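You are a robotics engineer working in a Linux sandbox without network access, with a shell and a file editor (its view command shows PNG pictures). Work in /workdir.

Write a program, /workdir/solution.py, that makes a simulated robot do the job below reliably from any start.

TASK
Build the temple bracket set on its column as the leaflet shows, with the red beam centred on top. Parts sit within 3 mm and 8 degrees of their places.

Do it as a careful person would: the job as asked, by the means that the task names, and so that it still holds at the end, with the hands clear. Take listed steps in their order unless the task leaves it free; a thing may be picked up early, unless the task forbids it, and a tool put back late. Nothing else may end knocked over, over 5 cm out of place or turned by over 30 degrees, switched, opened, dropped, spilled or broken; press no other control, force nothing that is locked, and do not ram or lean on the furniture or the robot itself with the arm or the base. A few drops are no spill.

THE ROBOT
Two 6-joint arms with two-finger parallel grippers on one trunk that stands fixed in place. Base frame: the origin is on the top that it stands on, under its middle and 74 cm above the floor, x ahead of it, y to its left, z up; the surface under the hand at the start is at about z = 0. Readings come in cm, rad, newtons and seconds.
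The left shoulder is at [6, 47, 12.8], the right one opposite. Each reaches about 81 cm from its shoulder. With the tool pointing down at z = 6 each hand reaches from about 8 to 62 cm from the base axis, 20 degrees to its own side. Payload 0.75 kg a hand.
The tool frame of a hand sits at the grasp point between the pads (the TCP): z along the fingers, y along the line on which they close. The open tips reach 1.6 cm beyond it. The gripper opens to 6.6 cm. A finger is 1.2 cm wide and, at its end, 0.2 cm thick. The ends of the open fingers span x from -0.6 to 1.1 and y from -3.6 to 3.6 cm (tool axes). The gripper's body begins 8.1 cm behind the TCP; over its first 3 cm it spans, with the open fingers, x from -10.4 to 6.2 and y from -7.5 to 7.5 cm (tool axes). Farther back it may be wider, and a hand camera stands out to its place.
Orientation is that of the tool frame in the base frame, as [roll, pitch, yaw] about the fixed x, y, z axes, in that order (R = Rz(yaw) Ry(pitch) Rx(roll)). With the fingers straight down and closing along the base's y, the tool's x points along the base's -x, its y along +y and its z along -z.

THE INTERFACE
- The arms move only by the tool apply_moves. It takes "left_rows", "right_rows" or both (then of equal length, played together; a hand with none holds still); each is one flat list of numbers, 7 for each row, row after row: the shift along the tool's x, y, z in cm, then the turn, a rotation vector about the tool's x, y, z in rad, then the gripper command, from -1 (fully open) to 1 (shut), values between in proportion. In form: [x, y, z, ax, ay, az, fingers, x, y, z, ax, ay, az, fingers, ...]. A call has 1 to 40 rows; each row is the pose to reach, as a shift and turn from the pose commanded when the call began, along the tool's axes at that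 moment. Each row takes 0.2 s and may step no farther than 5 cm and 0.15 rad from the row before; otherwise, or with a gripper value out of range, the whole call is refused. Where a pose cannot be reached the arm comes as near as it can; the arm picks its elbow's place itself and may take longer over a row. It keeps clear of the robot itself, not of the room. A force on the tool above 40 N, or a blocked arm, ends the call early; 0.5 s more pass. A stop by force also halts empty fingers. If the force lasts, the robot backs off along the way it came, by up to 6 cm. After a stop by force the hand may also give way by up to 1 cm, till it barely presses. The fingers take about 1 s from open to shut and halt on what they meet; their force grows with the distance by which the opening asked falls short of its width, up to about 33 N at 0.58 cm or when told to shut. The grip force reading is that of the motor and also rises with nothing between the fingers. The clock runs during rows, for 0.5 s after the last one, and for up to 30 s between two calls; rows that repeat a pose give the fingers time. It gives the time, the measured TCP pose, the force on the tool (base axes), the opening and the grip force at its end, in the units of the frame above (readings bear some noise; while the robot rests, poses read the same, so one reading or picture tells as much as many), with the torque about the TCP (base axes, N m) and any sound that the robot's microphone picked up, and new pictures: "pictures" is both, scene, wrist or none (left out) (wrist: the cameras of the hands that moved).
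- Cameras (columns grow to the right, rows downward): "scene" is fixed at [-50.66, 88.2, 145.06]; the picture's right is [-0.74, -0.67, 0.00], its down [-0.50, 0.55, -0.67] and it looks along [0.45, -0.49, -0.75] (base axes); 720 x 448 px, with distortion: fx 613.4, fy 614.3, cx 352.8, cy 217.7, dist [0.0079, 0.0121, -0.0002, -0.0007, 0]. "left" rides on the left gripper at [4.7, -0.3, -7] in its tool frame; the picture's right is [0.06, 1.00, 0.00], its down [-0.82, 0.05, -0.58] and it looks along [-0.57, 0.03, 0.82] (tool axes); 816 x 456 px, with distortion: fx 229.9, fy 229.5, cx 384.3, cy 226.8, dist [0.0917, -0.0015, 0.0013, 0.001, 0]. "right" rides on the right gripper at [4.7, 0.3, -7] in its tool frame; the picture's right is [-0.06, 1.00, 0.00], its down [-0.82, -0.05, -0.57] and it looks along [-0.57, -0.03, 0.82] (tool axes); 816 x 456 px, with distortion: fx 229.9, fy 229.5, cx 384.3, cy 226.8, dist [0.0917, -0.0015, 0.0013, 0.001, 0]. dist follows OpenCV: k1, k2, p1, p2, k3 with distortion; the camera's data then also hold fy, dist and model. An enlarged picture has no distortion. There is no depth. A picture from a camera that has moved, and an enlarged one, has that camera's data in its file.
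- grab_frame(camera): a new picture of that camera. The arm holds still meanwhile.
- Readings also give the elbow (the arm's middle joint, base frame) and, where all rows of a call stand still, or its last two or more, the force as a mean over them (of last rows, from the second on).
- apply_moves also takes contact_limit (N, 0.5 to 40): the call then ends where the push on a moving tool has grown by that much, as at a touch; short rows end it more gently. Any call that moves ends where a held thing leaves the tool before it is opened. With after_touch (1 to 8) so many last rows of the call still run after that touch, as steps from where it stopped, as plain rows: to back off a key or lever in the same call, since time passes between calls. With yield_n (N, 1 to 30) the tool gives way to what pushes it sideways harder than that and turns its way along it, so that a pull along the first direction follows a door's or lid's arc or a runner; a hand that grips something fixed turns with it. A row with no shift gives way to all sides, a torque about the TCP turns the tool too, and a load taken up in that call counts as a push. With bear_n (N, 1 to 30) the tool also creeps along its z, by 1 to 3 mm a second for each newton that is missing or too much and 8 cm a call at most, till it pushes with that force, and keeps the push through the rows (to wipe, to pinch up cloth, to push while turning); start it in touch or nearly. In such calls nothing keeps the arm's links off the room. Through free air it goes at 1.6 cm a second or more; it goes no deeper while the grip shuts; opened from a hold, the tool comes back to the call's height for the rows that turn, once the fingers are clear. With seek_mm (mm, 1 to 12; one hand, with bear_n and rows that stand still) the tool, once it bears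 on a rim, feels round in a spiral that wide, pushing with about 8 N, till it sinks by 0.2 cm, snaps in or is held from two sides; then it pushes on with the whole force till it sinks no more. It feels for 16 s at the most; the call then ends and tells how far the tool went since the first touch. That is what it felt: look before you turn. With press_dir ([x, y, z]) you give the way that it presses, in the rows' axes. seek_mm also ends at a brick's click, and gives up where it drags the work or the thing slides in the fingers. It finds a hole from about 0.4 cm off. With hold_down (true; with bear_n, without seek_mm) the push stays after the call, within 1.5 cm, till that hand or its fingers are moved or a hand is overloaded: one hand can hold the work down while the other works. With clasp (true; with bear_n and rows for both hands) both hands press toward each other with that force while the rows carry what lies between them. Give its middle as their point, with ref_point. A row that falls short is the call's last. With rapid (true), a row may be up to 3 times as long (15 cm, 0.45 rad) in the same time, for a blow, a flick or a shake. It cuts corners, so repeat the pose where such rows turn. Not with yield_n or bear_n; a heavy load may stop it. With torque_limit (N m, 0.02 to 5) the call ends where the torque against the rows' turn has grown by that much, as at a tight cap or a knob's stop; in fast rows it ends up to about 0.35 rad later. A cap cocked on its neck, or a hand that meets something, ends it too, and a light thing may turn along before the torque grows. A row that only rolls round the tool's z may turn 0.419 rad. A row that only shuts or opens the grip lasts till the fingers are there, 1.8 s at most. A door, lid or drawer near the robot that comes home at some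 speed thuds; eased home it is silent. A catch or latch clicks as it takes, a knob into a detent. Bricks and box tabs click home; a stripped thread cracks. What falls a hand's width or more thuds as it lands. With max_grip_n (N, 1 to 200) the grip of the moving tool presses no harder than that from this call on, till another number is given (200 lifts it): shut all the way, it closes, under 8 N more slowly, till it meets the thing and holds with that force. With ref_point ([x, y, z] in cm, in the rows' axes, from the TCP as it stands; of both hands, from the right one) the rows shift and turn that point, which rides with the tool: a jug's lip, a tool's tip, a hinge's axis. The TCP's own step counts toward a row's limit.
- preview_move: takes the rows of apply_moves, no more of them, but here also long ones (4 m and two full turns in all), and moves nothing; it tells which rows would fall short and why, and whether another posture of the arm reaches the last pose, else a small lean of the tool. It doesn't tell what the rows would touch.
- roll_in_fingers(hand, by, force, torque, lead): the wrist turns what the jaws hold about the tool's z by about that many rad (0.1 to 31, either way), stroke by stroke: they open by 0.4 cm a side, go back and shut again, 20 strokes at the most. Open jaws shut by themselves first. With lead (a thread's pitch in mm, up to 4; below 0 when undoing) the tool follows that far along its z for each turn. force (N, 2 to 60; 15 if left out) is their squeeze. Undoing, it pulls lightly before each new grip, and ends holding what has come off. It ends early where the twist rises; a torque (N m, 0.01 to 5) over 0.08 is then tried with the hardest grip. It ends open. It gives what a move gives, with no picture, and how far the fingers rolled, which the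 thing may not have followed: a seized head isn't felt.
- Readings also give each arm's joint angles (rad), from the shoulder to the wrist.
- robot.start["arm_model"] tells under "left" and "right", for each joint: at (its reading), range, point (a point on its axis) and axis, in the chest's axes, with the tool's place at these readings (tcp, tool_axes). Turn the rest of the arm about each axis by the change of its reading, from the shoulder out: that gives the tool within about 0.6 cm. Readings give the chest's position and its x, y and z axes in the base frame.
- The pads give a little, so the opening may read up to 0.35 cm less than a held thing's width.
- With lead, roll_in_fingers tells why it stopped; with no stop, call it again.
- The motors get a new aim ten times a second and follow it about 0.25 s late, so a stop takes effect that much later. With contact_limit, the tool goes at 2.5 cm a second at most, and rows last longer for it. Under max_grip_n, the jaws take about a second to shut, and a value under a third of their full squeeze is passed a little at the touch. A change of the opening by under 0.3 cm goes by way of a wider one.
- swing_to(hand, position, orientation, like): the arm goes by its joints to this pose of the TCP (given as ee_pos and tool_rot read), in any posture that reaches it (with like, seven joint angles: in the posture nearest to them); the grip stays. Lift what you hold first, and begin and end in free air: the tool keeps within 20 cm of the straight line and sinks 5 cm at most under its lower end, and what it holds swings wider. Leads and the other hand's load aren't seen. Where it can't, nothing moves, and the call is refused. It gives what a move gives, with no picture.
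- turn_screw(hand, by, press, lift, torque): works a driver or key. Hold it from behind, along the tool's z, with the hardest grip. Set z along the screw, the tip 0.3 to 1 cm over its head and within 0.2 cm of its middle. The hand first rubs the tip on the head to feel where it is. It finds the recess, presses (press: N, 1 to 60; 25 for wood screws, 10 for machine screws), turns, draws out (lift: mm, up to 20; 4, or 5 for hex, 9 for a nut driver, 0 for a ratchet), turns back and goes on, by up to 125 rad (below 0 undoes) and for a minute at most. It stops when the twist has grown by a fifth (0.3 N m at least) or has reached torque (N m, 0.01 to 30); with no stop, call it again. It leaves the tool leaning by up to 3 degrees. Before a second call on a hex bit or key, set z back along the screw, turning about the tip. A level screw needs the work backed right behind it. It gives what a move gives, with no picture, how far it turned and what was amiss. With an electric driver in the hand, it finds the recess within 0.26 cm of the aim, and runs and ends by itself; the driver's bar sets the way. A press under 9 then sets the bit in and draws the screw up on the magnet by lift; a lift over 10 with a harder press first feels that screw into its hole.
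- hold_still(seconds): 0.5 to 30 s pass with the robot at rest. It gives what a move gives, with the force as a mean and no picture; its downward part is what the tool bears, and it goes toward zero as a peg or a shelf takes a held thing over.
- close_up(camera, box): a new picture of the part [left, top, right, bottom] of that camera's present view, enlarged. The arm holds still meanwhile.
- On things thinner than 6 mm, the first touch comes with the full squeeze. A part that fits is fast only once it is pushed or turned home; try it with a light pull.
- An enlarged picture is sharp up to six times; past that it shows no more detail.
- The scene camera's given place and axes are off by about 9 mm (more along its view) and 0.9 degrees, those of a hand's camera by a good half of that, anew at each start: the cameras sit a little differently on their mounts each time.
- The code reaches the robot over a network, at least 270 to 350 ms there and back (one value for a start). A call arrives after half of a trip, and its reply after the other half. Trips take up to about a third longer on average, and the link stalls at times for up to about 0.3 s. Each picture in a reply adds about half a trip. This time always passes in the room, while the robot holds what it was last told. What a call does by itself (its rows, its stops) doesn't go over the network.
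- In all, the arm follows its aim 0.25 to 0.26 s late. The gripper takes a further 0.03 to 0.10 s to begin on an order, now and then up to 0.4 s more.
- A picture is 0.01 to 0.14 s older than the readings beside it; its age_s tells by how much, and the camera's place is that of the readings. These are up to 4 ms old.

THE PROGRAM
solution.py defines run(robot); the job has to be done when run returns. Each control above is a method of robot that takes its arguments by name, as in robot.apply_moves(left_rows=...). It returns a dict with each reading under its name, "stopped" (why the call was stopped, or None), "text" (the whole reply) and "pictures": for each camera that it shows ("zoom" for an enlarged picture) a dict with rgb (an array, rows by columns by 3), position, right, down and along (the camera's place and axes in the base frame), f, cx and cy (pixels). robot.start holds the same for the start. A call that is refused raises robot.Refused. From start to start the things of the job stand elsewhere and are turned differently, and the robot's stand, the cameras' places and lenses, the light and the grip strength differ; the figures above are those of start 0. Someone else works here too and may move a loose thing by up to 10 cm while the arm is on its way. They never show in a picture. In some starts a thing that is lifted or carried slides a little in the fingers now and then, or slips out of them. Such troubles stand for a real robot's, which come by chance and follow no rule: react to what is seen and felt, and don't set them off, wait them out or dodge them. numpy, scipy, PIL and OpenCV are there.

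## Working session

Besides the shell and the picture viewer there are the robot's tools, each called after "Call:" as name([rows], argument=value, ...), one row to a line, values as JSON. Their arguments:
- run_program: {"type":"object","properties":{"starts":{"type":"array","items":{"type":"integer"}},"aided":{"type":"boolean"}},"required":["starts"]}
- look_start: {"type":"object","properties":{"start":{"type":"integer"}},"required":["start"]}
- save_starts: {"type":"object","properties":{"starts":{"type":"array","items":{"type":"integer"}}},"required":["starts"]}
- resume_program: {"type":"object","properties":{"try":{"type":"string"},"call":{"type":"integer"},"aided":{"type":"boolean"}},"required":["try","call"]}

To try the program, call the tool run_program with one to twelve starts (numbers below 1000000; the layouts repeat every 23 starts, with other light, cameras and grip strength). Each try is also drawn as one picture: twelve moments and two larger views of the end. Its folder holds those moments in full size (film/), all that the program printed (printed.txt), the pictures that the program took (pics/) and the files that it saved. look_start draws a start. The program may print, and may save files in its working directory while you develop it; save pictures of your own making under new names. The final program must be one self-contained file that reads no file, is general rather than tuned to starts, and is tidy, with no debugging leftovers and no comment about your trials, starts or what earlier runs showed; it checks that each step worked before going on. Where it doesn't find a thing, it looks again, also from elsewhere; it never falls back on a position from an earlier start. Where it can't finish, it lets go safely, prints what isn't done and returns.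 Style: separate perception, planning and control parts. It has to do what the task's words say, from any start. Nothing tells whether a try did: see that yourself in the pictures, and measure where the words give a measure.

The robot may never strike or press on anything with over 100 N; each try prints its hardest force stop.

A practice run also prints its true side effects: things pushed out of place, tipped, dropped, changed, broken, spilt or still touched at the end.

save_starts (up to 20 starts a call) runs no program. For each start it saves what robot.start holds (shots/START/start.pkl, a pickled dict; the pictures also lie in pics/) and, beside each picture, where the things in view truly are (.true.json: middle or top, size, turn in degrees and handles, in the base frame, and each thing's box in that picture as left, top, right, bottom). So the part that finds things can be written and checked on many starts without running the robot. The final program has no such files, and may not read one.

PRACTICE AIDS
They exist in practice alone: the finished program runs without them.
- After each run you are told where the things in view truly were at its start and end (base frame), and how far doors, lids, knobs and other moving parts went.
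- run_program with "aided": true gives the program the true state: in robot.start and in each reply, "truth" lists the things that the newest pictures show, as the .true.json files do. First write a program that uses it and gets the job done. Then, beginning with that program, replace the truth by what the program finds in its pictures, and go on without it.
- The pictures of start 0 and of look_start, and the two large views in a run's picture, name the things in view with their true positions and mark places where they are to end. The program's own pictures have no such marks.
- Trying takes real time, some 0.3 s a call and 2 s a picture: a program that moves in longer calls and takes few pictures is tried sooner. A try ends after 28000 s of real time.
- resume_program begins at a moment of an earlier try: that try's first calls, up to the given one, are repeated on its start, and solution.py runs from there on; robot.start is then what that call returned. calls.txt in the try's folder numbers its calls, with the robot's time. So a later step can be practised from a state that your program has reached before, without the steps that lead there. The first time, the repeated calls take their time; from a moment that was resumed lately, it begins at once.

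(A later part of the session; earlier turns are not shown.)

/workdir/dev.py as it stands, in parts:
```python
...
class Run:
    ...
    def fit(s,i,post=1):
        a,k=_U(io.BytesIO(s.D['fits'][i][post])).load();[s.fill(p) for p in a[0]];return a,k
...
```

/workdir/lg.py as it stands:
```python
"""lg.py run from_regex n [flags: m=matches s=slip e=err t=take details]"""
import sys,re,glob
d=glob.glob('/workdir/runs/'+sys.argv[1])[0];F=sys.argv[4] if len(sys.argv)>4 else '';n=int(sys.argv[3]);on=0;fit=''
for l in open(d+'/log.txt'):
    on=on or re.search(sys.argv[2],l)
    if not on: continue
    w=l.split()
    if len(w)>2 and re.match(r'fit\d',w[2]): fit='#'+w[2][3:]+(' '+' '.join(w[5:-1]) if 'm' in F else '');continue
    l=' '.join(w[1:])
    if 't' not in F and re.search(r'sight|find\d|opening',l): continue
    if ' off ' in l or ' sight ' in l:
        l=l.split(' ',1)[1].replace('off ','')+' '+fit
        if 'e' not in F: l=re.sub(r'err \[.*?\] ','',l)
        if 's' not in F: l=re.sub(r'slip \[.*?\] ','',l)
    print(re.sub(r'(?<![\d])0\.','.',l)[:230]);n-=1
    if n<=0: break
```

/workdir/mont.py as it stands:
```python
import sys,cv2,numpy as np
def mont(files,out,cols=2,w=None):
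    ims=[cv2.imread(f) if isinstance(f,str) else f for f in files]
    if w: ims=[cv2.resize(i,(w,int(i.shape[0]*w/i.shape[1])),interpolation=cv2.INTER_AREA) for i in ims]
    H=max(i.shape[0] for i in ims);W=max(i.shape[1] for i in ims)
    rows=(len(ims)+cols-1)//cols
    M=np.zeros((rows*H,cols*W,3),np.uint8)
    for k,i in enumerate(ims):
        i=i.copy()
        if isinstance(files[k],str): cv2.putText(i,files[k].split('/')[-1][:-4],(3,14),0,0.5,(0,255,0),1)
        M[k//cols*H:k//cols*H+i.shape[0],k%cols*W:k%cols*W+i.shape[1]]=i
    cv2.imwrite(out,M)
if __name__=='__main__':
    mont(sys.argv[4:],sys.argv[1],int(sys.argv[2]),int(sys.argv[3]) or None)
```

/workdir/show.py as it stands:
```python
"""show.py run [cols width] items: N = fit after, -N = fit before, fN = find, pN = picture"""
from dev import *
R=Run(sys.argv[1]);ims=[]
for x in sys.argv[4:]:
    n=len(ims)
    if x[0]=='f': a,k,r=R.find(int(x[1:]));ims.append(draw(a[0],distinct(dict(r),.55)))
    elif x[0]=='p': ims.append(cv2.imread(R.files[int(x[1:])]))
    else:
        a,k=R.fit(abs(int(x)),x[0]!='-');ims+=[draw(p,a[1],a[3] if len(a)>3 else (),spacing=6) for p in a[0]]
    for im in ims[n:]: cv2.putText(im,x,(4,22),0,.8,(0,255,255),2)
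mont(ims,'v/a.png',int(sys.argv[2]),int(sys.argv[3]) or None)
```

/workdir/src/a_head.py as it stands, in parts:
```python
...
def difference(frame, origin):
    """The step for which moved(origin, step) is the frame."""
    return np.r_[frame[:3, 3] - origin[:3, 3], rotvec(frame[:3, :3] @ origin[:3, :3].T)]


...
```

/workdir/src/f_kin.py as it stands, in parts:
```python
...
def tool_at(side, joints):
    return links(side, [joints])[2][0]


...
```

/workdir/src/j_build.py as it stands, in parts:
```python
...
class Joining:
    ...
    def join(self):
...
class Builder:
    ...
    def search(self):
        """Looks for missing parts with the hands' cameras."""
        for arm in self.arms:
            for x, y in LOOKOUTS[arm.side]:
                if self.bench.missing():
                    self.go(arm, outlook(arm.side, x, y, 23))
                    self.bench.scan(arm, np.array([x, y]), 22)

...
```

View /workdir/v/a.png

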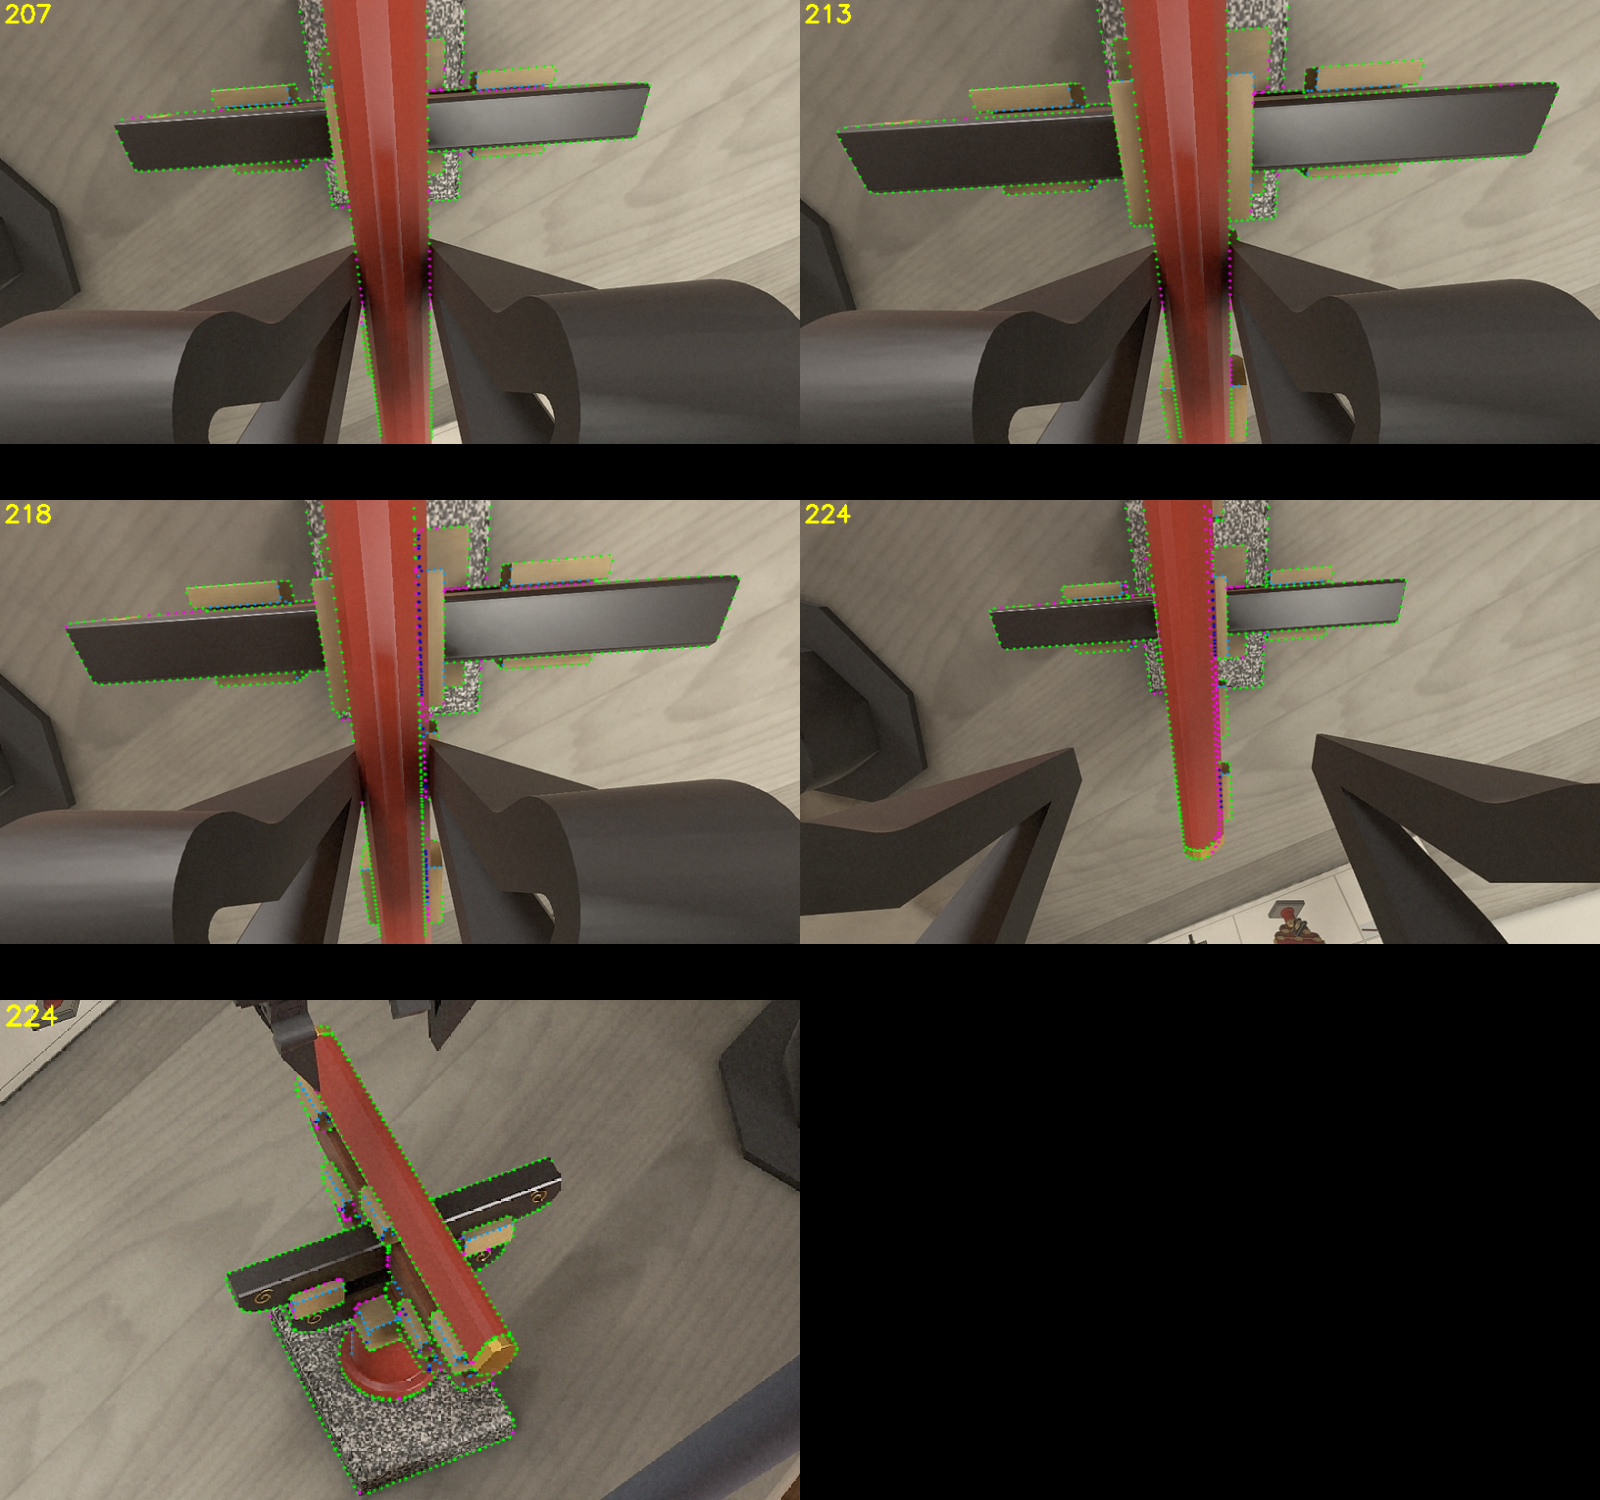

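```bash
cd /workdir && cat > t2.py <<'E'
from dev import *
R=Run('012_start13')
a,k=R.fit(224);ims=[]
p=a[0][1];print(p.size,a[0][0].size)
im=cv2.imread(R.files[p.number]);ims.append(cv2.resize(im[:480,250:730],None,fx=1.7,fy=1.7,interpolation=cv2.INTER_CUBIC))
im=cv2.imread(R.files[a[0][0].number]);ims.append(cv2.resize(im[:480,200:680],None,fx=1.7,fy=1.7,interpolation=cv2.INTER_CUBIC))
mont(ims,'v/a.png',2,None)
E
python3 t2.py
```

```text
[720 450] [816 453]
```

View /workdir/v/a.png

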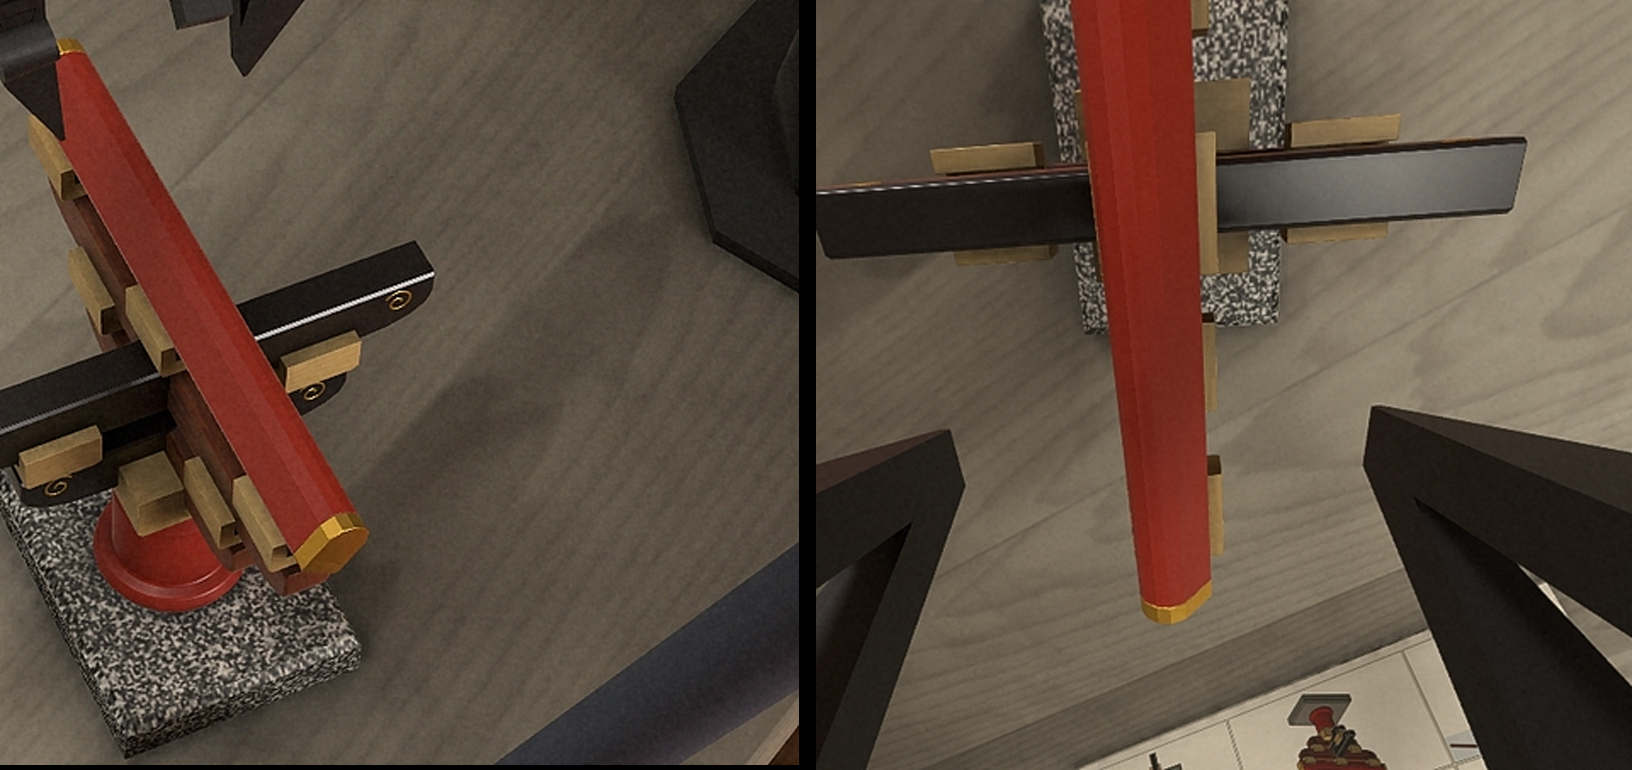

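```bash
cd /workdir && python3 lg.py 012_start13 "fit211 " 8 sem; cat > t2.py <<'E'
from dev import *
R=Run('012_start13')
for m in R.D['moves']:
    if 484<=m['c']<=500:
        t=tool_at('right',m['after']);c=tool_at('right',m['cmd'])
        print(m['c'],t[:3,3],'cmd-read',difference(c,t)*(1,1,1,57,57,57),m['way'])
ims=[]
for i in (213,216,217,218):
    a,k=R.fit(i);im=cv2.imread(R.files[a[0][0].number]);ims.append(im[:,200:600])
mont(ims,'v/a.png',4,None)
E
python3 t2.py; sed -n 484,500p runs/012_start13/calls.txt | cut -c1-200
```

```text
[.07 .04 .75|-.1 -.3 -.1] err [-.00 .25 -.35|-1.4 .0 6.0] slip [-.00 .01 .02|.1 .1 .1] #211 c 53:.83 lb 29:.76 sba 13:.77 sb 43:1.00 sb 44:.96 sb 3:.67 lba 162:.91 sb 45:.96 sb 40:.98 rb 138:.83
[-.14 .02 .61|-.1 .9 .1] err [.01 .24 -.37|-1.5 .0 6.1] slip [-.00 .01 .01|.1 -.5 .0] #212 c 49:.87 lb 31:.71 sba 13:.85 sb 43:1.00 sb 42:1.00 sb 6:1.00 lba 163:.95 sb 47:.92 sb 26:1.00 rb 138:.84
[.14 -.03 .31|.3 .2 .0] err [-.02 .27 -.41|-1.5 .3 6.0] slip [-.00 .01 .01|.1 -.3 .1] #213 c 38:.87 lb 31:.81 sba 14:.71 sb 43:.96 sb 45:.96 sb 3:1.00 lba 164:.97 sb 50:.97 sb 23:.92 rb 138:.82
[.07 .23 -.90|-1.1 -.0 .2] err [.01 .25 -.34|-1.5 .0 6.1] slip [-.00 -.00 .00|-.0 .3 -.0] #216 c 40:.87 lb 31:.68 sba 13:.77 sb 46:.96 sb 45:1.00 sb 9:.90 lra 26:.88 lba 166:.97 sb 60:.76 sb 29:.61 rb 104:.89
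[.03 .02 .11|.1 1.0 .1] err [.02 .28 -.33|-1.4 .3 6.1] slip [.00 -.00 -.06|.2 -.9 -.0] #217 c 42:.80 lb 36:.78 sra 9:1.00 sba 12:.67 sb 43:1.00 sb 41:.96 sb 24:.62 lra 36:.97 lba 158:.90 sb 51:.80 sb 50:.84 rb 137:.91
[.03 .02 .09|.1 .7 -.4] err [.02 .28 -.36|-1.4 .2 6.1] slip [.00 .00 -.02|.1 -.5 -.0] #218 c 41:.82 lb 37:.76 sra 9:.89 sba 13:.69 sb 40:1.00 sb 41:.95 sb 7:.70 lra 30:.87 lba 157:.89 sb 49:.88 sb 39:.77 rb 137:.90
[-.38 .03 -.06|-21.2 .1 .4] err [-.02 .30 -.32|-1.2 .3 6.2] #224 218 c 170:.84 lb 70:.72 sra 34:.80 sba 43:.73 sb 63:.88 sb 61:.88 sb 37:.84 sb 52:.87 lra 60:.86 lba 197:.96 sb 54:.91 sb 30:.91 sb 54:.80 rb 290:.78
c501 INSPECT 13 False
485 [20.51 -9.31 20.8 ] cmd-read [-0.34 -0.03  0.22  0.98 -0.44  0.32] [ 0.  0.  1.  1. -1.  0.]
487 [20.68 -9.38 20.7 ] cmd-read [-0.29  0.17 -0.31 -0.13 -0.08  0.38] [ 0.  1.  0. -1.  0.  0.]
489 [20.53 -9.25 20.41] cmd-read [-0.33  0.17 -0.41 -0.14  0.23  0.33] [0. 1. 0. 1. 0. 0.]
491 [20.52 -9.29 20.31] cmd-read [-0.11 -0.   -0.39 -0.38 -0.02  0.37] [-1.  1.  0.  0.  1. -1.]
493 [20.61 -9.2  21.23] cmd-read [-0.06  0.26 -0.04  0.24 -0.22  0.1 ] [-1.  1. -1.  0.  1.  0.]
495 [20.62 -9.19 21.28] cmd-read [-0.31  0.04  0.32  1.   -0.52  0.4 ] [0. 0. 0. 0. 0. 1.]
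498 [20.59 -9.28 23.14] cmd-read [-0.2   0.32  0.11  0.33 -0.39  0.27] [ 0.    0.86 -1.    0.01  1.    0.41]
499 [20.65 -9.05 29.18] cmd-read [-0.14  0.27  0.05  0.18 -0.25  0.18] [ 0.09  1.   -1.   -0.32  1.    0.67]
484 637.6 s close_up
485 639.1 s apply_moves
486 639.5 s close_up
487 640.9 s apply_moves
488 641.2 s close_up
489 642.6 s apply_moves
490 643.0 s close_up
491 644.3 s apply_moves
492 644.7 s close_up
493 647.3 s apply_moves
494 647.6 s close_up
495 649.0 s apply_moves
496 649.3 s close_up
497 650.9 s apply_moves
498 652.4 s apply_moves
499 654.0 s apply_moves
500 654.4 s close_up
```

View /workdir/v/a.png

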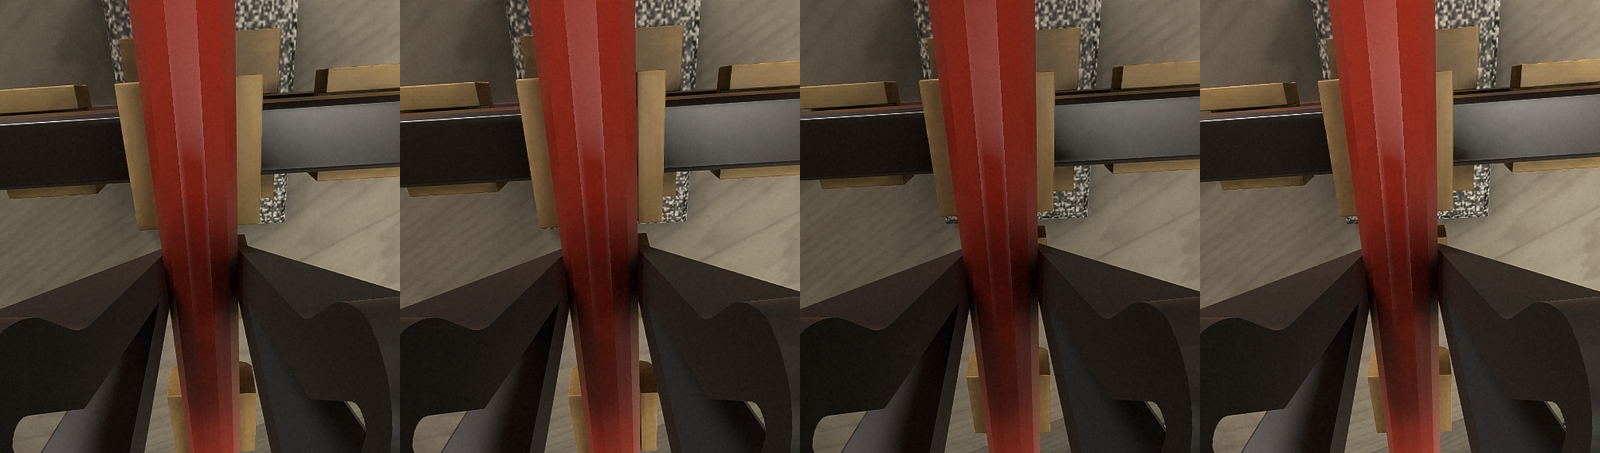

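```bash
cd /workdir && python3 lg.py 012_start8 "INSERT 1 " 62 s
```

```text
c42 INSERT 1 right
[-.25 -.10 4.95|1.1 -.8 .6] slip [.11 -.01 .21|.4 .5 .3] #15
[-.13 .06 2.17|.3 .4 .1] slip [.11 -.01 .21|.4 .5 .3] #16
[-.08 .04 1.22|.8 .6 -.4] slip [.11 -.01 .21|.4 .4 .3] #17
[.10 -.10 1.41|.5 .1 -.2] slip [.11 -.01 .21|.4 .4 .3] #18
[.01 -.09 1.49|.4 .4 -.2] slip [.11 -.01 .21|.4 .5 .3] #19
[-.00 .07 1.44|.9 .4 -.3] slip [.11 -.01 .21|.4 .4 .3] #20
[.00 -.07 .98|.8 .9 .2] slip [.11 -.01 .21|.4 .4 .3] #21
[.03 .03 .72|1.2 .8 -.0] slip [.11 -.01 .21|.4 .4 .3] #22
[-.03 -.04 .29|1.3 1.3 -.1] slip [.11 -.01 .21|.4 .5 .3] #23
[.01 .04 .08|1.5 1.2 -.1] slip [.11 -.01 .21|.4 .4 .3] #24
[.05 .04 -.01|-.1 .1 .2] #26
c67 INSPECT 1 True
c67 TAKE right sra [21.9 .6 . ] cost 1.3 lean 10 roll 0 at [-4. . 1.7] spot None
c77 INSERT 2 right
[.33 .16 5.11|-2.1 -.6 -.1] slip [.09 .06 -.06|-1.2 .1 .3] #30
[-.04 .17 2.53|.7 .4 -.4] slip [.08 .04 -.04|-.7 -.1 .3] #31
[-.08 -.03 1.19|-.6 1.8 .3] slip [.08 .03 -.04|-.5 -.2 .4] #32
[-.01 .05 1.70|-.3 1.5 .0] slip [.08 .03 -.04|-.7 -.2 .3] #33
[.05 -.06 1.37|.3 .6 .1] slip [.08 .03 -.04|-.7 -.2 .3] #34
[.00 .02 1.26|.6 .8 .1] slip [.08 .03 -.04|-.6 -.2 .3] #35
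[-.06 -.14 2.77|.0 1.1 .3] slip [.09 .05 -.05|-1.0 -.1 .3] #36
[.12 -.12 2.76|.3 -.3 -.2] slip [.08 .04 -.04|-.8 -.1 .3] #37
[-.03 .02 1.95|.6 .6 -.2] slip [.08 .03 -.04|-.6 -.2 .3] #38
[.03 -.07 1.36|-.0 1.0 .3] slip [.08 .03 -.04|-.6 -.2 .3] #39
[.05 .06 .89|.4 1.2 -.0] slip [.08 .02 -.04|-.4 -.1 .3] #40
[-.15 -.03 .05|-.0 1.6 -.2] slip [.08 .02 -.04|-.3 -.2 .3] #41
[-.10 -.01 -.02|.1 1.6 -.2] slip [.01 .00 .05|-.2 -.5 .3] #42
[.06 .00 .22|-.3 1.2 .2] slip [.08 .02 -.03|-.5 -.3 .2] #43
[-.09 -.01 -.06|.6 .6 -.1] slip [.01 .00 .05|-.1 -.5 .3] #44
[-.02 -.00 .11|.6 .1 -.0] slip [.02 .00 .04|-.2 -.3 .3] #45
[.01 .05 .01|.4 .2 -.6] #47
c114 INSPECT 2 True
c114 TAKE left sba [33. 19.5 . ] cost 3.2 lean 10 roll 0 at [-4. . 1.7] spot None
c125 INSERT 3 left
[-.26 .06 4.75|.5 .9 .6] slip [-.00 -.03 -.04|-.1 .0 -.6] #51
[-.02 -.09 2.39|-.2 -.2 -.0] slip [.00 -.03 -.05|-.1 .1 -.6] #52
[.10 .00 1.84|-.1 -.1 -.1] slip [.00 -.03 -.05|-.2 .3 -.6] #53
[-.04 .05 1.61|-.1 .5 .3] slip [.01 -.02 -.05|-.2 .2 -.5] #54
[-.05 -.02 1.52|-.1 .1 .1] slip [.01 -.03 -.05|-.1 .3 -.5] #55
[.10 .02 1.32|-.1 .3 .1] slip [.01 -.03 -.05|-.2 .2 -.5] #56
[.08 .02 1.28|-.0 -2.5 -.1] slip [.06 -.02 -.21|-.1 3.0 -.4] #57
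[.08 -.02 3.22|-.1 -2.7 -.3] slip [.06 -.01 -.22|-.2 3.1 -.3] #58
[-.01 .11 2.02|.3 .3 .2] slip [.07 -.02 -.22|-.1 3.2 -.3] #59
[.05 -.02 1.74|-.0 .4 -.1] slip [.06 -.02 -.22|-.1 3.3 -.3] #60
[-.06 -.07 1.64|-.3 1.0 -.0] slip [.07 -.02 -.22|-.1 3.1 -.3] #61
[.02 .10 1.70|.1 .8 .1] slip [.07 -.02 -.22|-.2 3.1 -.3] #62
[.06 -.04 1.74|-.3 .8 -.1] slip [.07 -.02 -.22|-.1 3.0 -.3] #63
[-.00 .05 1.28|-.2 .1 .1] slip [.07 -.01 -.22|-.2 3.1 -.3] #64
[.02 .06 1.27|-.0 -.0 -.2] slip [.06 -.01 -.21|-.2 3.1 -.3] #65
[.05 -.02 2.77|-.3 .3 -.5] slip [.07 -.01 -.23|-.1 3.1 -.3] #66
[.00 .01 2.52|.1 -.1 .2] slip [.07 -.02 -.22|-.1 3.1 -.3] #67
[.00 .07 1.47|.1 .5 -.1] slip [.07 -.01 -.22|-.1 3.2 -.3] #68
[.04 .08 1.49|.0 .2 -.0] slip [.07 -.01 -.22|-.1 3.2 -.3] #69
[.03 .04 1.69|-.0 .2 -.0] slip [.06 -.01 -.20|-.2 2.8 -.3] #70
[.35 -.04 1.48|-.4 -.5 .0] slip [.08 -.01 -.23|-.1 3.3 -.3] #71
[.17 -.08 1.29|-.3 -.3 -.5] slip [-.02 .03 -.13|-.4 3.4 .1] #72
[.13 -.12 3.02|-.4 .0 -.7] slip [-.03 .04 -.10|-.5 3.0 .1] #75
[.07 .24 2.77|.5 -1.9 .3] slip [.00 -.00 .00|.0 -.1 .0] #78
[-.19 -.05 1.59|-.8 -.6 .0] slip [-.00 .00 -.01|-.0 .2 .0] #79
[-.04 -.02 1.70|-.7 -.7 -.0] slip [-.00 -.00 .00|.0 .0 .0] #80
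[.01 -.01 1.56|-.8 -.8 .2] slip [-.00 .00 -.00|-.0 .3 .0] #81
```

```bash
cd /workdir && python3 show.py 012_start8 2 800 26 47 57 65
```

```text
(no output)
```

View /workdir/v/a.png

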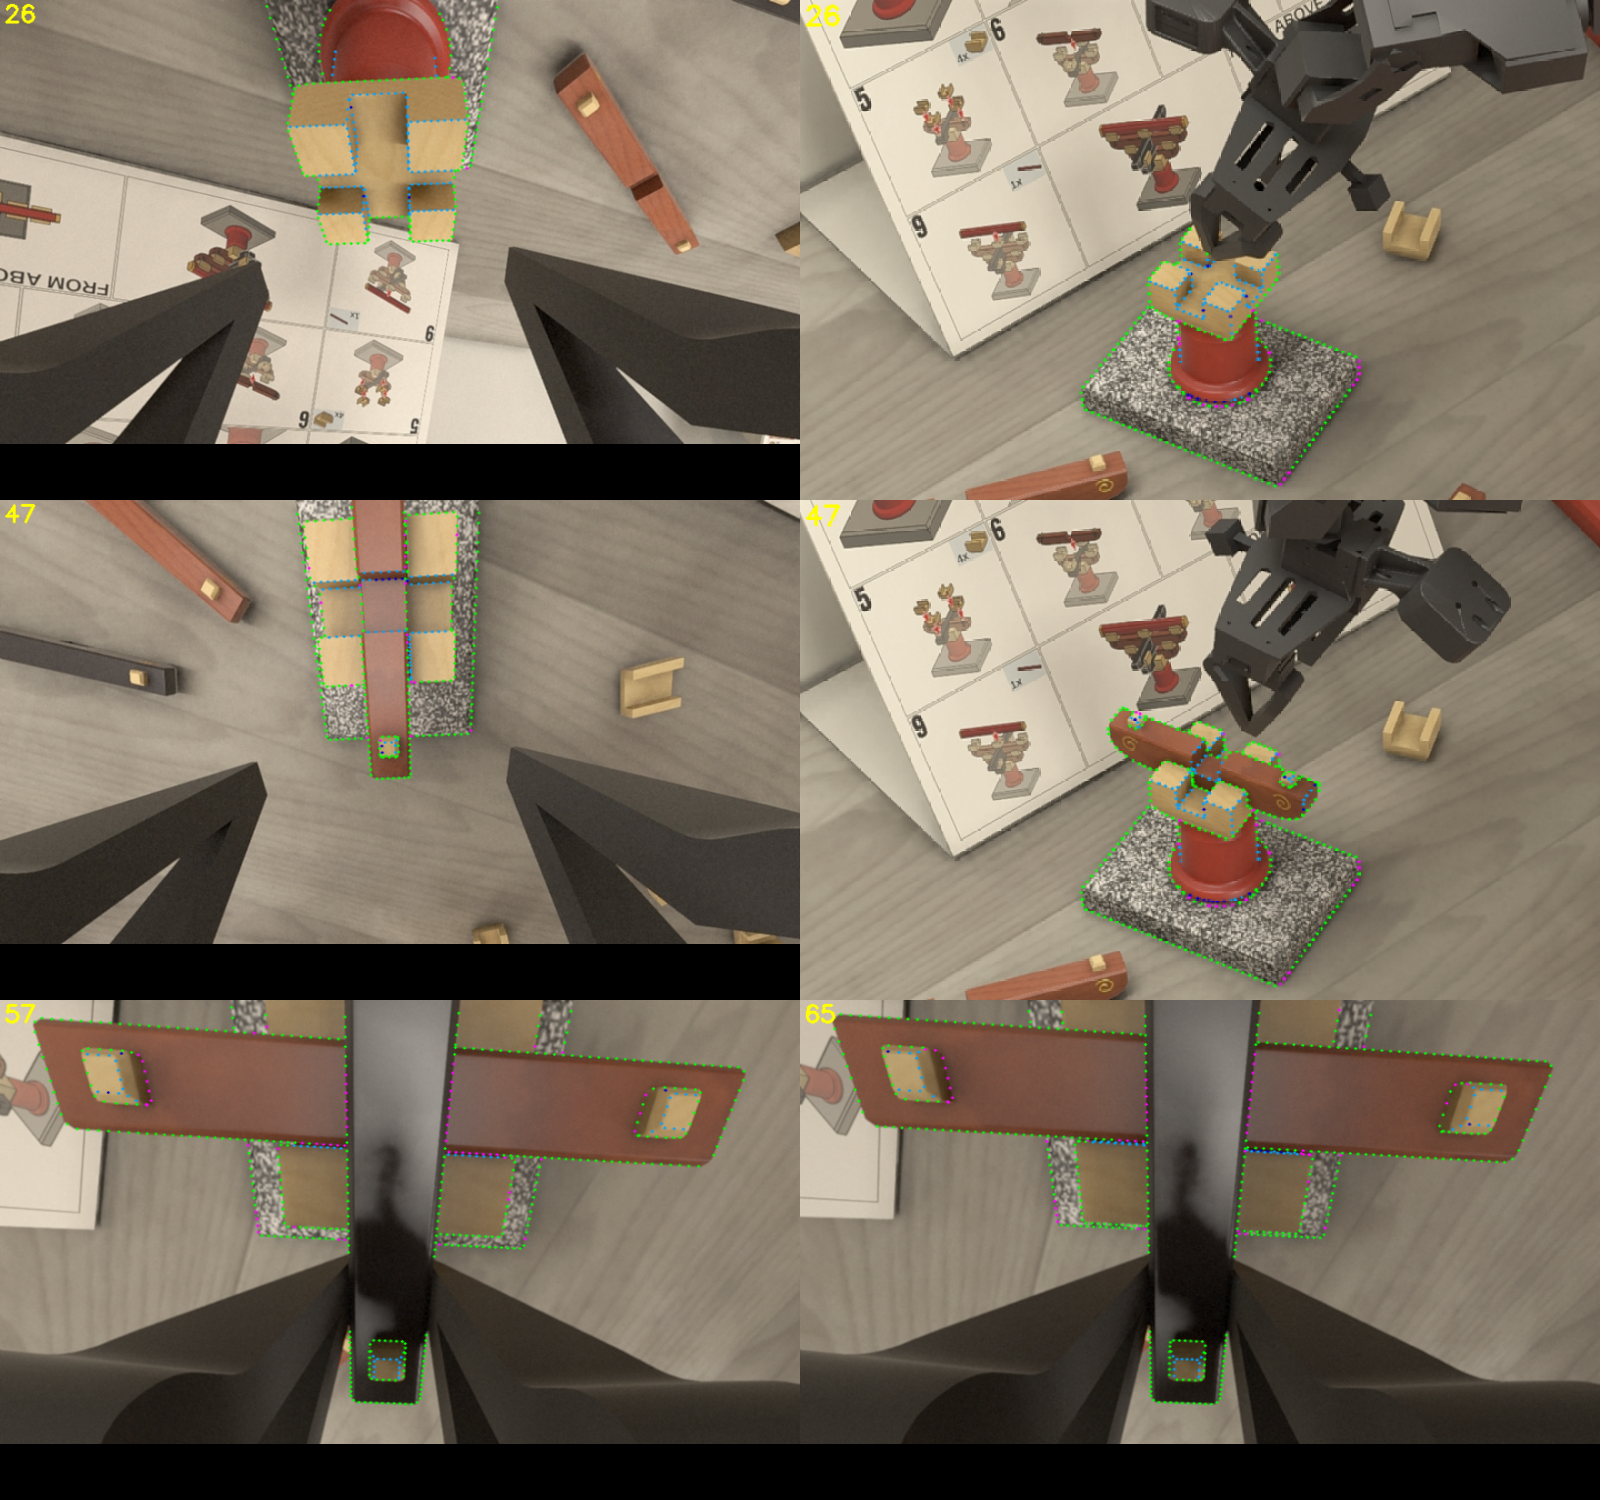

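```bash
cd /workdir && cat > t2.py <<'E'
import re,glob
for d in sorted(glob.glob('runs/01[12]_*')):
    cur=None;out=[]
    for l in open(d+'/log.txt'):
        m=re.search(r'TAKE.*at \[ *(\S+)',l)
        if m: at=m.group(1)
        m=re.search(r'INSERT (\d+) (\w)',l)
        if m:
            cur=int(m.group(1))
            if cur in(3,9): out.append('\n'+d[5:]+' I%d %s at %s:'%(cur,m.group(2),at));n=0
        m=re.search(r' off \[(\S+) (\S+) (\S+)\|(\S+) (\S+) (\S+)\]',l)
        if m and cur in(3,9):
            x,y,z,a,b,c=map(float,m.groups())
            if .6<z<1.4 and n<22: out.append('%s(%d %d %d)'%('*'*(z<1.15),round(x*100),round(y*100),round(z*100)));n+=1
        if 'INSPECT' in l: cur=None
    print(' '.join(out),end='')
E
python3 t2.py
```

```text
011_start13 I3 l at 4.: (3 2 132) *(-3 -3 82) 
011_start13 I9 r at -2.5: (-18 -2 116) *(-45 -9 64)
011_start2 I3 r at -4.: *(-1 -4 87) 
011_start2 I9 r at 2.5: *(1 5 95) *(-2 1 62)
012_start0 I3 l at -4.: (1 -3 139) 
012_start0 I9 l at -2.5: (-1 4 131) *(3 2 106) (2 8 124) (7 -1 124) (9 4 127) (0 -2 138) (21 -1 125) (21 -2 123) (-6 -3 120) (-6 -1 119) (7 -1 133) (0 10 125) (6 11 129) *(-2 -2 101)
012_start13 I3 l at 4.: 
012_start13 I3 l at 4.: (-6 -13 135) *(-4 -2 88) 
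012_start13 I9 r at -2.5: (3 2 136) *(-1 1 94)
012_start19 I3 r at 4.: (-4 0 133) (-3 0 131) (0 -6 132) *(6 2 86)
012_start20 I3 r at -4.: (3 1 137) (9 2 127) *(-1 2 111) 
012_start20 I9 r at -2.5: (-8 -3 132) (-14 -4 122) (4 -2 128) (6 -2 128) *(4 2 105) *(4 11 89) (-6 10 136) *(-6 -6 108) (-11 17 117) *(-8 18 96) *(-7 18 93) (-3 -2 134) (-6 -2 122) (16 1 122) (15 2 122) (-10 5 127) *(-26 -5 100) 
012_start20 I9 r at -2.5: 
012_start20 I9 r at -2.5: 
012_start20 I9 r at -2.5:
012_start3 I3 r at 4.: *(4 8 94) *(-3 3 91) (-24 -1 136) *(2 3 91) 
012_start3 I9 r at -2.5: *(0 -1 111) *(6 -4 82)
012_start8 I3 l at -4.: (10 2 132) (8 2 128) (0 5 128) (2 6 127) (17 -8 129) (11 5 132) (-16 5 134) (-13 4 133) 
012_start8 I3 l at -4.: (-4 1 133) (4 4 134) (-18 -6 136) (4 7 133) (5 3 122) *(-14 30 102) *(-13 30 98) (-9 34 116) 
012_start8 I3 l at -4.: *(-64 -1 94) 
012_start8 I3 l at -4.: 
012_start8 I3 l at -4.:
```

```bash
cd /workdir && python3 lg.py 012_start0 "c467 TAKE" 42 st | cut -c1-170; python3 lg.py 012_start3 "c404 TAKE" 14 te | cut -c1-170; python3 lg.py 012_start19 "c321 TAKE" 4 t | cut -c1-170
```

```text
c467 TAKE right sb [49.4 -1.5 -. ] cost 4.8 lean -10 roll 10 at [. . 1.6] spot None
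c469 find31 p 202 sb .98 (49.4 -1.5 103 t0)
sight True tool [-.28 -.44 -2.55|.1 -.3 .3] #252
sight True tool [.03 -.05 -.15|.5 .6 .2] #253
c477 opening 3.04
c477 INSERT 12 right
c478 REPLY stopped in row 1 (right hand): the held thing left the tool; the commanded pose is now the measured one []
c478 SETBACK the right arm was stopped: stopped in row 1 (right hand): the held thing left the tool; the commanded pose is now the measured one
c480 find32 p 205 rb .90 (49.7 -46.6 1 t0)
c481 find33 p 206 rb .97 (49.7 -46.6 1 t0)
c482 find34 p 207 sb .76 (51.8 -.7 176 t0)
c483 find35 p 208 sb .62 (51.7 -.6 81 t0)
c483 TAKE right sb [51.8 -.7 . ] cost 7.7 lean -20 roll 10 at [. . 1.6] spot None
c485 find36 p 209
c485 SETBACK the small block is not where it was
c487 find37 p 210 rb .90 (49.7 -46.6 1 t0)
c488 find38 p 211 rb .97 (49.7 -46.6 1 t0)
c489 find39 p 212 sb .75 (51.8 -.7 176 t0)
c490 find40 p 213 sb .69 (51.7 -.6 81 t0)
c490 TAKE right sb [51.8 -.7 . ] cost 9.2 lean 20 roll 10 at [. . 1.6] spot None
c492 find41 p 214 sb .59 (51.7 -1.1 178 t0)
sight True tool [.72 -.48 -2.86|-1.0 .1 .4] #255
sight True tool [.10 .02 -.39|-.6 1.0 -.2] #256
sight True tool [.03 -.05 -.12|-.1 1.5 -.0] #257
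c502 opening 3.09
c502 INSERT 12 right
[-.26 .11 3.62|-1.6 .0 -2.0] slip [-.01 -.00 .00|.0 -.2 .1] #262
[.07 -.21 1.66|-.2 .1 -.1] slip [-.02 -.01 .01|.2 -.4 .2] #267
[-.09 .14 .89|2.7 .4 .2] slip [-.01 .00 -.01|-.1 -.2 .0] #270
[.06 -.09 .82|2.1 -.6 -.5] slip [-.02 .00 -.03|-.1 -.8 .1] #271
[-.03 .12 .80|2.5 -.2 -.1] slip [-.01 -.01 -.01|.1 -.5 .2] #272
[.07 -.05 .94|2.1 .3 .1] slip [.00 -.00 .00|.0 .1 -.0] #275
[.05 .12 .32|3.1 -.0 -.4] slip [-.01 .00 .01|-.2 -.1 .0] #278
[-.02 -.02 -.00|2.9 -.7 -.5] slip [-.02 -.01 -.02|-.0 -.8 .4] #279
[-.16 -.08 -.89|.4 1.5 -.6] #283
c523 INSPECT 12 False
c523 TAKE right sb [ 40.3 -10.3 15.4] cost 1.1 lean -20 roll 0 at [. . 1.6] spot None
[-.25 -.02 -.84|2.8 4.6 -1.6] #286
sight True tool [-1.92 -.58 -8.02|-5.0 3.1 -.1] #286
[-.23 -.04 -.85|3.1 4.5 .8] #289
sight False tool [-1.10 -.03 -2.48|.6 .2 3.2] #289
c527 SETBACK the small block does not show under the hand
c404 TAKE right sb [ 21.7 -45.1 -. ] cost 1.0 lean -10 roll 0 at [. . 1.6] spot None
c406 find28 p 174 sb 1.00 (21.4 -45.7 110 t0)
sight True tool [-.87 -.33 -5.10|.0 -1.0 -.2] err [.75 .73 -.08|-.1 4.7 .5] #221
sight True tool [-.71 -.13 -3.80|1.2 -1.2 -.5] err [.68 .65 -.04|.2 4.0 .3] #222
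sight True tool [-.72 -.09 -3.77|1.5 -1.2 -.4] err [.62 .67 .01|.3 3.8 .2] #223
sight True tool [-.69 -.11 -3.66|1.9 -1.1 -.5] err [.61 .66 -.01|.4 3.4 .1] #224
sight True tool [-.74 -.03 -3.48|1.7 -1.5 -.8] err [.59 .64 -.01|.5 3.3 .1] #225
c419 SETBACK the fingers did not close squarely on the small block
c420 TAKE right sb [ 21.7 -45.1 -. ] cost 1.0 lean -10 roll 0 at [. . 1.6] spot None
c421 SETBACK the right arm fell short
c421 TAKE right sb [ 21.7 -45.1 -. ] cost 1.7 lean -10 roll 0 at [. . 1.6] spot None
c422 SETBACK the right arm fell short
c422 TAKE right sb [ 21.7 -45.1 -. ] cost 3.0 lean 0 roll 0 at [. . 1.6] spot None
c423 SETBACK the right arm fell short
c321 TAKE left lba [49.3 11. . ] cost 3.0 lean 0 roll 0 at [2.5 . 1.7] spot [25.5 . ]
c324 find17 p 134
c324 SETBACK the long black arm is not where it was
c326 find18 p 135 sb .90 (22.2 -54.1 134 t0)
```

```bash
cd /workdir && cat > t2.py <<'E'
from dev import *
ims=[]
def P(r,n,lab=''):
    im=cv2.imread(Run(r).files[n]);cv2.putText(im,r[4:]+' p%d'%n,(4,22),0,.8,(0,255,255),2);ims.append(im)
P('012_start0',214);R=Run('012_start0');P('012_start0',R.fit(283)[0][0][0].number)
R=Run('012_start3');P('012_start3',R.fit(223)[0][0][0].number)
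P('012_start19',134)
import re
for r in('012_start20','012_start0','012_start3'):
    L=open(Run(r).dir+'/log.txt').read().split('\n')
    for i,l in enumerate(L):
        if 'not where' in l or 'under the hand' in l: print(r,L[i-2][:150],'\n   ',L[i-1][:150],'\n   ',l)
mont(ims,'v/a.png',2,700)
E
python3 t2.py | head -36; ls runs/012_start3/film
```

```text
012_start20  117.7 c82  find9 p 37 sb 0.97 (45.9 -13.5 38 t0); lra 0.81 (51.0 -5.6 92 t0) 
     117.7 c82  fit47 p 37 sb 43:0.95 lra 122:0.98 0.0s 
     117.7 c82 SETBACK the short black arm is not where it was
012_start20  131.4 c89  find14 p 42 sb 0.87 (46.2 -13.8 38 t0); lra 0.77 (51.5 -5.8 91 t0); sba 0.69 (44.9 3.1 86 t0) 
     131.4 c89  fit48 p 42 sb 43:0.87 lra 103:0.99 sba 90:0.53 0.1s 
     131.4 c89 SETBACK the short black arm is not where it was
012_start20  145.2 c96  find19 p 47 sb 0.90 (46.2 -13.7 38 t0); lra 0.75 (51.5 -5.7 92 t0); sba 0.69 (44.9 3.0 86 t0) 
     145.2 c96  fit49 p 47 sb 41:0.88 lra 102:0.96 sba 94:0.56 0.1s 
     145.2 c96 SETBACK the short black arm is not where it was
012_start0   67.1 c33  fit11 p 17 lb 161:0.01 0.1s 
      67.1 c33    sight False tool [-1.15 -0.15 -2.39|0.2 -0.0 -0.2] err [0.75 1.30 -0.34|1.2 0.3 1.7] 
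      67.1 c33 SETBACK the large block does not show under the hand
012_start0   71.2 c36  find13 p 18 sra 0.89 (42.1 20.0 84 t0); lb 0.88 (43.2 -1.0 25 t0); lba 0.84 (34.2 24.0 77 t0); sra 0.72 (48.0 21.4 97 t0); sb 0.69 (49.5 - 
      71.2 c36  fit12 p 18 sra 86:0.85 lba 74:1.00 sb 26:0.96 lb 80:0.98 0.0s 
      71.2 c36 SETBACK the large block is not where it was
012_start0  160.2 c107 TAKE left sba [16.7 25.   0. ] cost 1.6 lean 20 roll 0 at [-4.   0.   1.7] spot None 
     167.6 c109  find16 p 50 lba 0.62 (18.9 28.8 61 t0) 
     167.6 c109 SETBACK the short black arm is not where it was
012_start0  660.5 c483 TAKE right sb [51.8 -0.7  0. ] cost 7.7 lean -20 roll 10 at [0.  0.  1.6] spot None 
     667.4 c485  find36 p 209  
     667.4 c485 SETBACK the small block is not where it was
012_start0  727.8 c527    off [-0.23 -0.04 -0.85|3.1 4.5 0.8] err [0.25 0.13 -0.49|2.2 1.3 -3.9] 
     727.8 c527    sight False tool [-1.10 -0.03 -2.48|0.6 0.2 3.2] err [0.25 0.13 -0.49|2.2 1.3 -3.9] 
     727.8 c527 SETBACK the small block does not show under the hand
012_start0  735.2 c533    off [-0.18 -0.05 -0.86|3.3 4.2 0.4] err [0.11 0.19 -0.40|0.5 1.1 -4.3] 
     735.2 c533    sight False tool [-0.06 -0.05 -0.11|0.2 0.7 0.7] err [0.11 0.19 -0.40|0.5 1.1 -4.3] 
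     735.2 c533 SETBACK the small block does not show under the hand
012_start0  742.8 c539    off [-0.19 -0.04 -0.86|3.7 4.0 0.7] err [0.09 0.21 -0.36|0.6 1.1 -4.3] 
     742.8 c539    sight False tool [0.03 -0.00 -0.15|-0.0 0.3 0.7] err [0.09 0.21 -0.36|0.6 1.1 -4.3] 
     742.8 c539 SETBACK the small block does not show under the hand
012_start3  286.1 c204  fit97 p 89 sb 94:0.00 0.1s 
     286.1 c204    sight False tool [-0.85 0.13 -2.54|0.4 0.3 0.0] err [0.08 0.31 -0.03|-1.4 2.0 0.6] 
     286.1 c204 SETBACK the small block does not show under the hand
012_start3  290.4 c207  find21 p 90 sb 0.94 (34.2 -28.7 156 t0); sb 0.88 (21.7 -20.2 118 t0); sb 0.85 (38.6 -20.4 0 t0) 
     290.4 c207  fit98 p 90 sb 48:0.92 sb 33:0.94 sb 73:0.84 0.1s 
     290.4 c207 SETBACK the small block is not where it was
00_0s.png
01_24s.png
02_62s.png
03_85s.png
04_109s.png
05_142s.png
06_197s.png
07_244s.png
08_303s.png
09_379s.png
10_527s.png
11_593s.png
```

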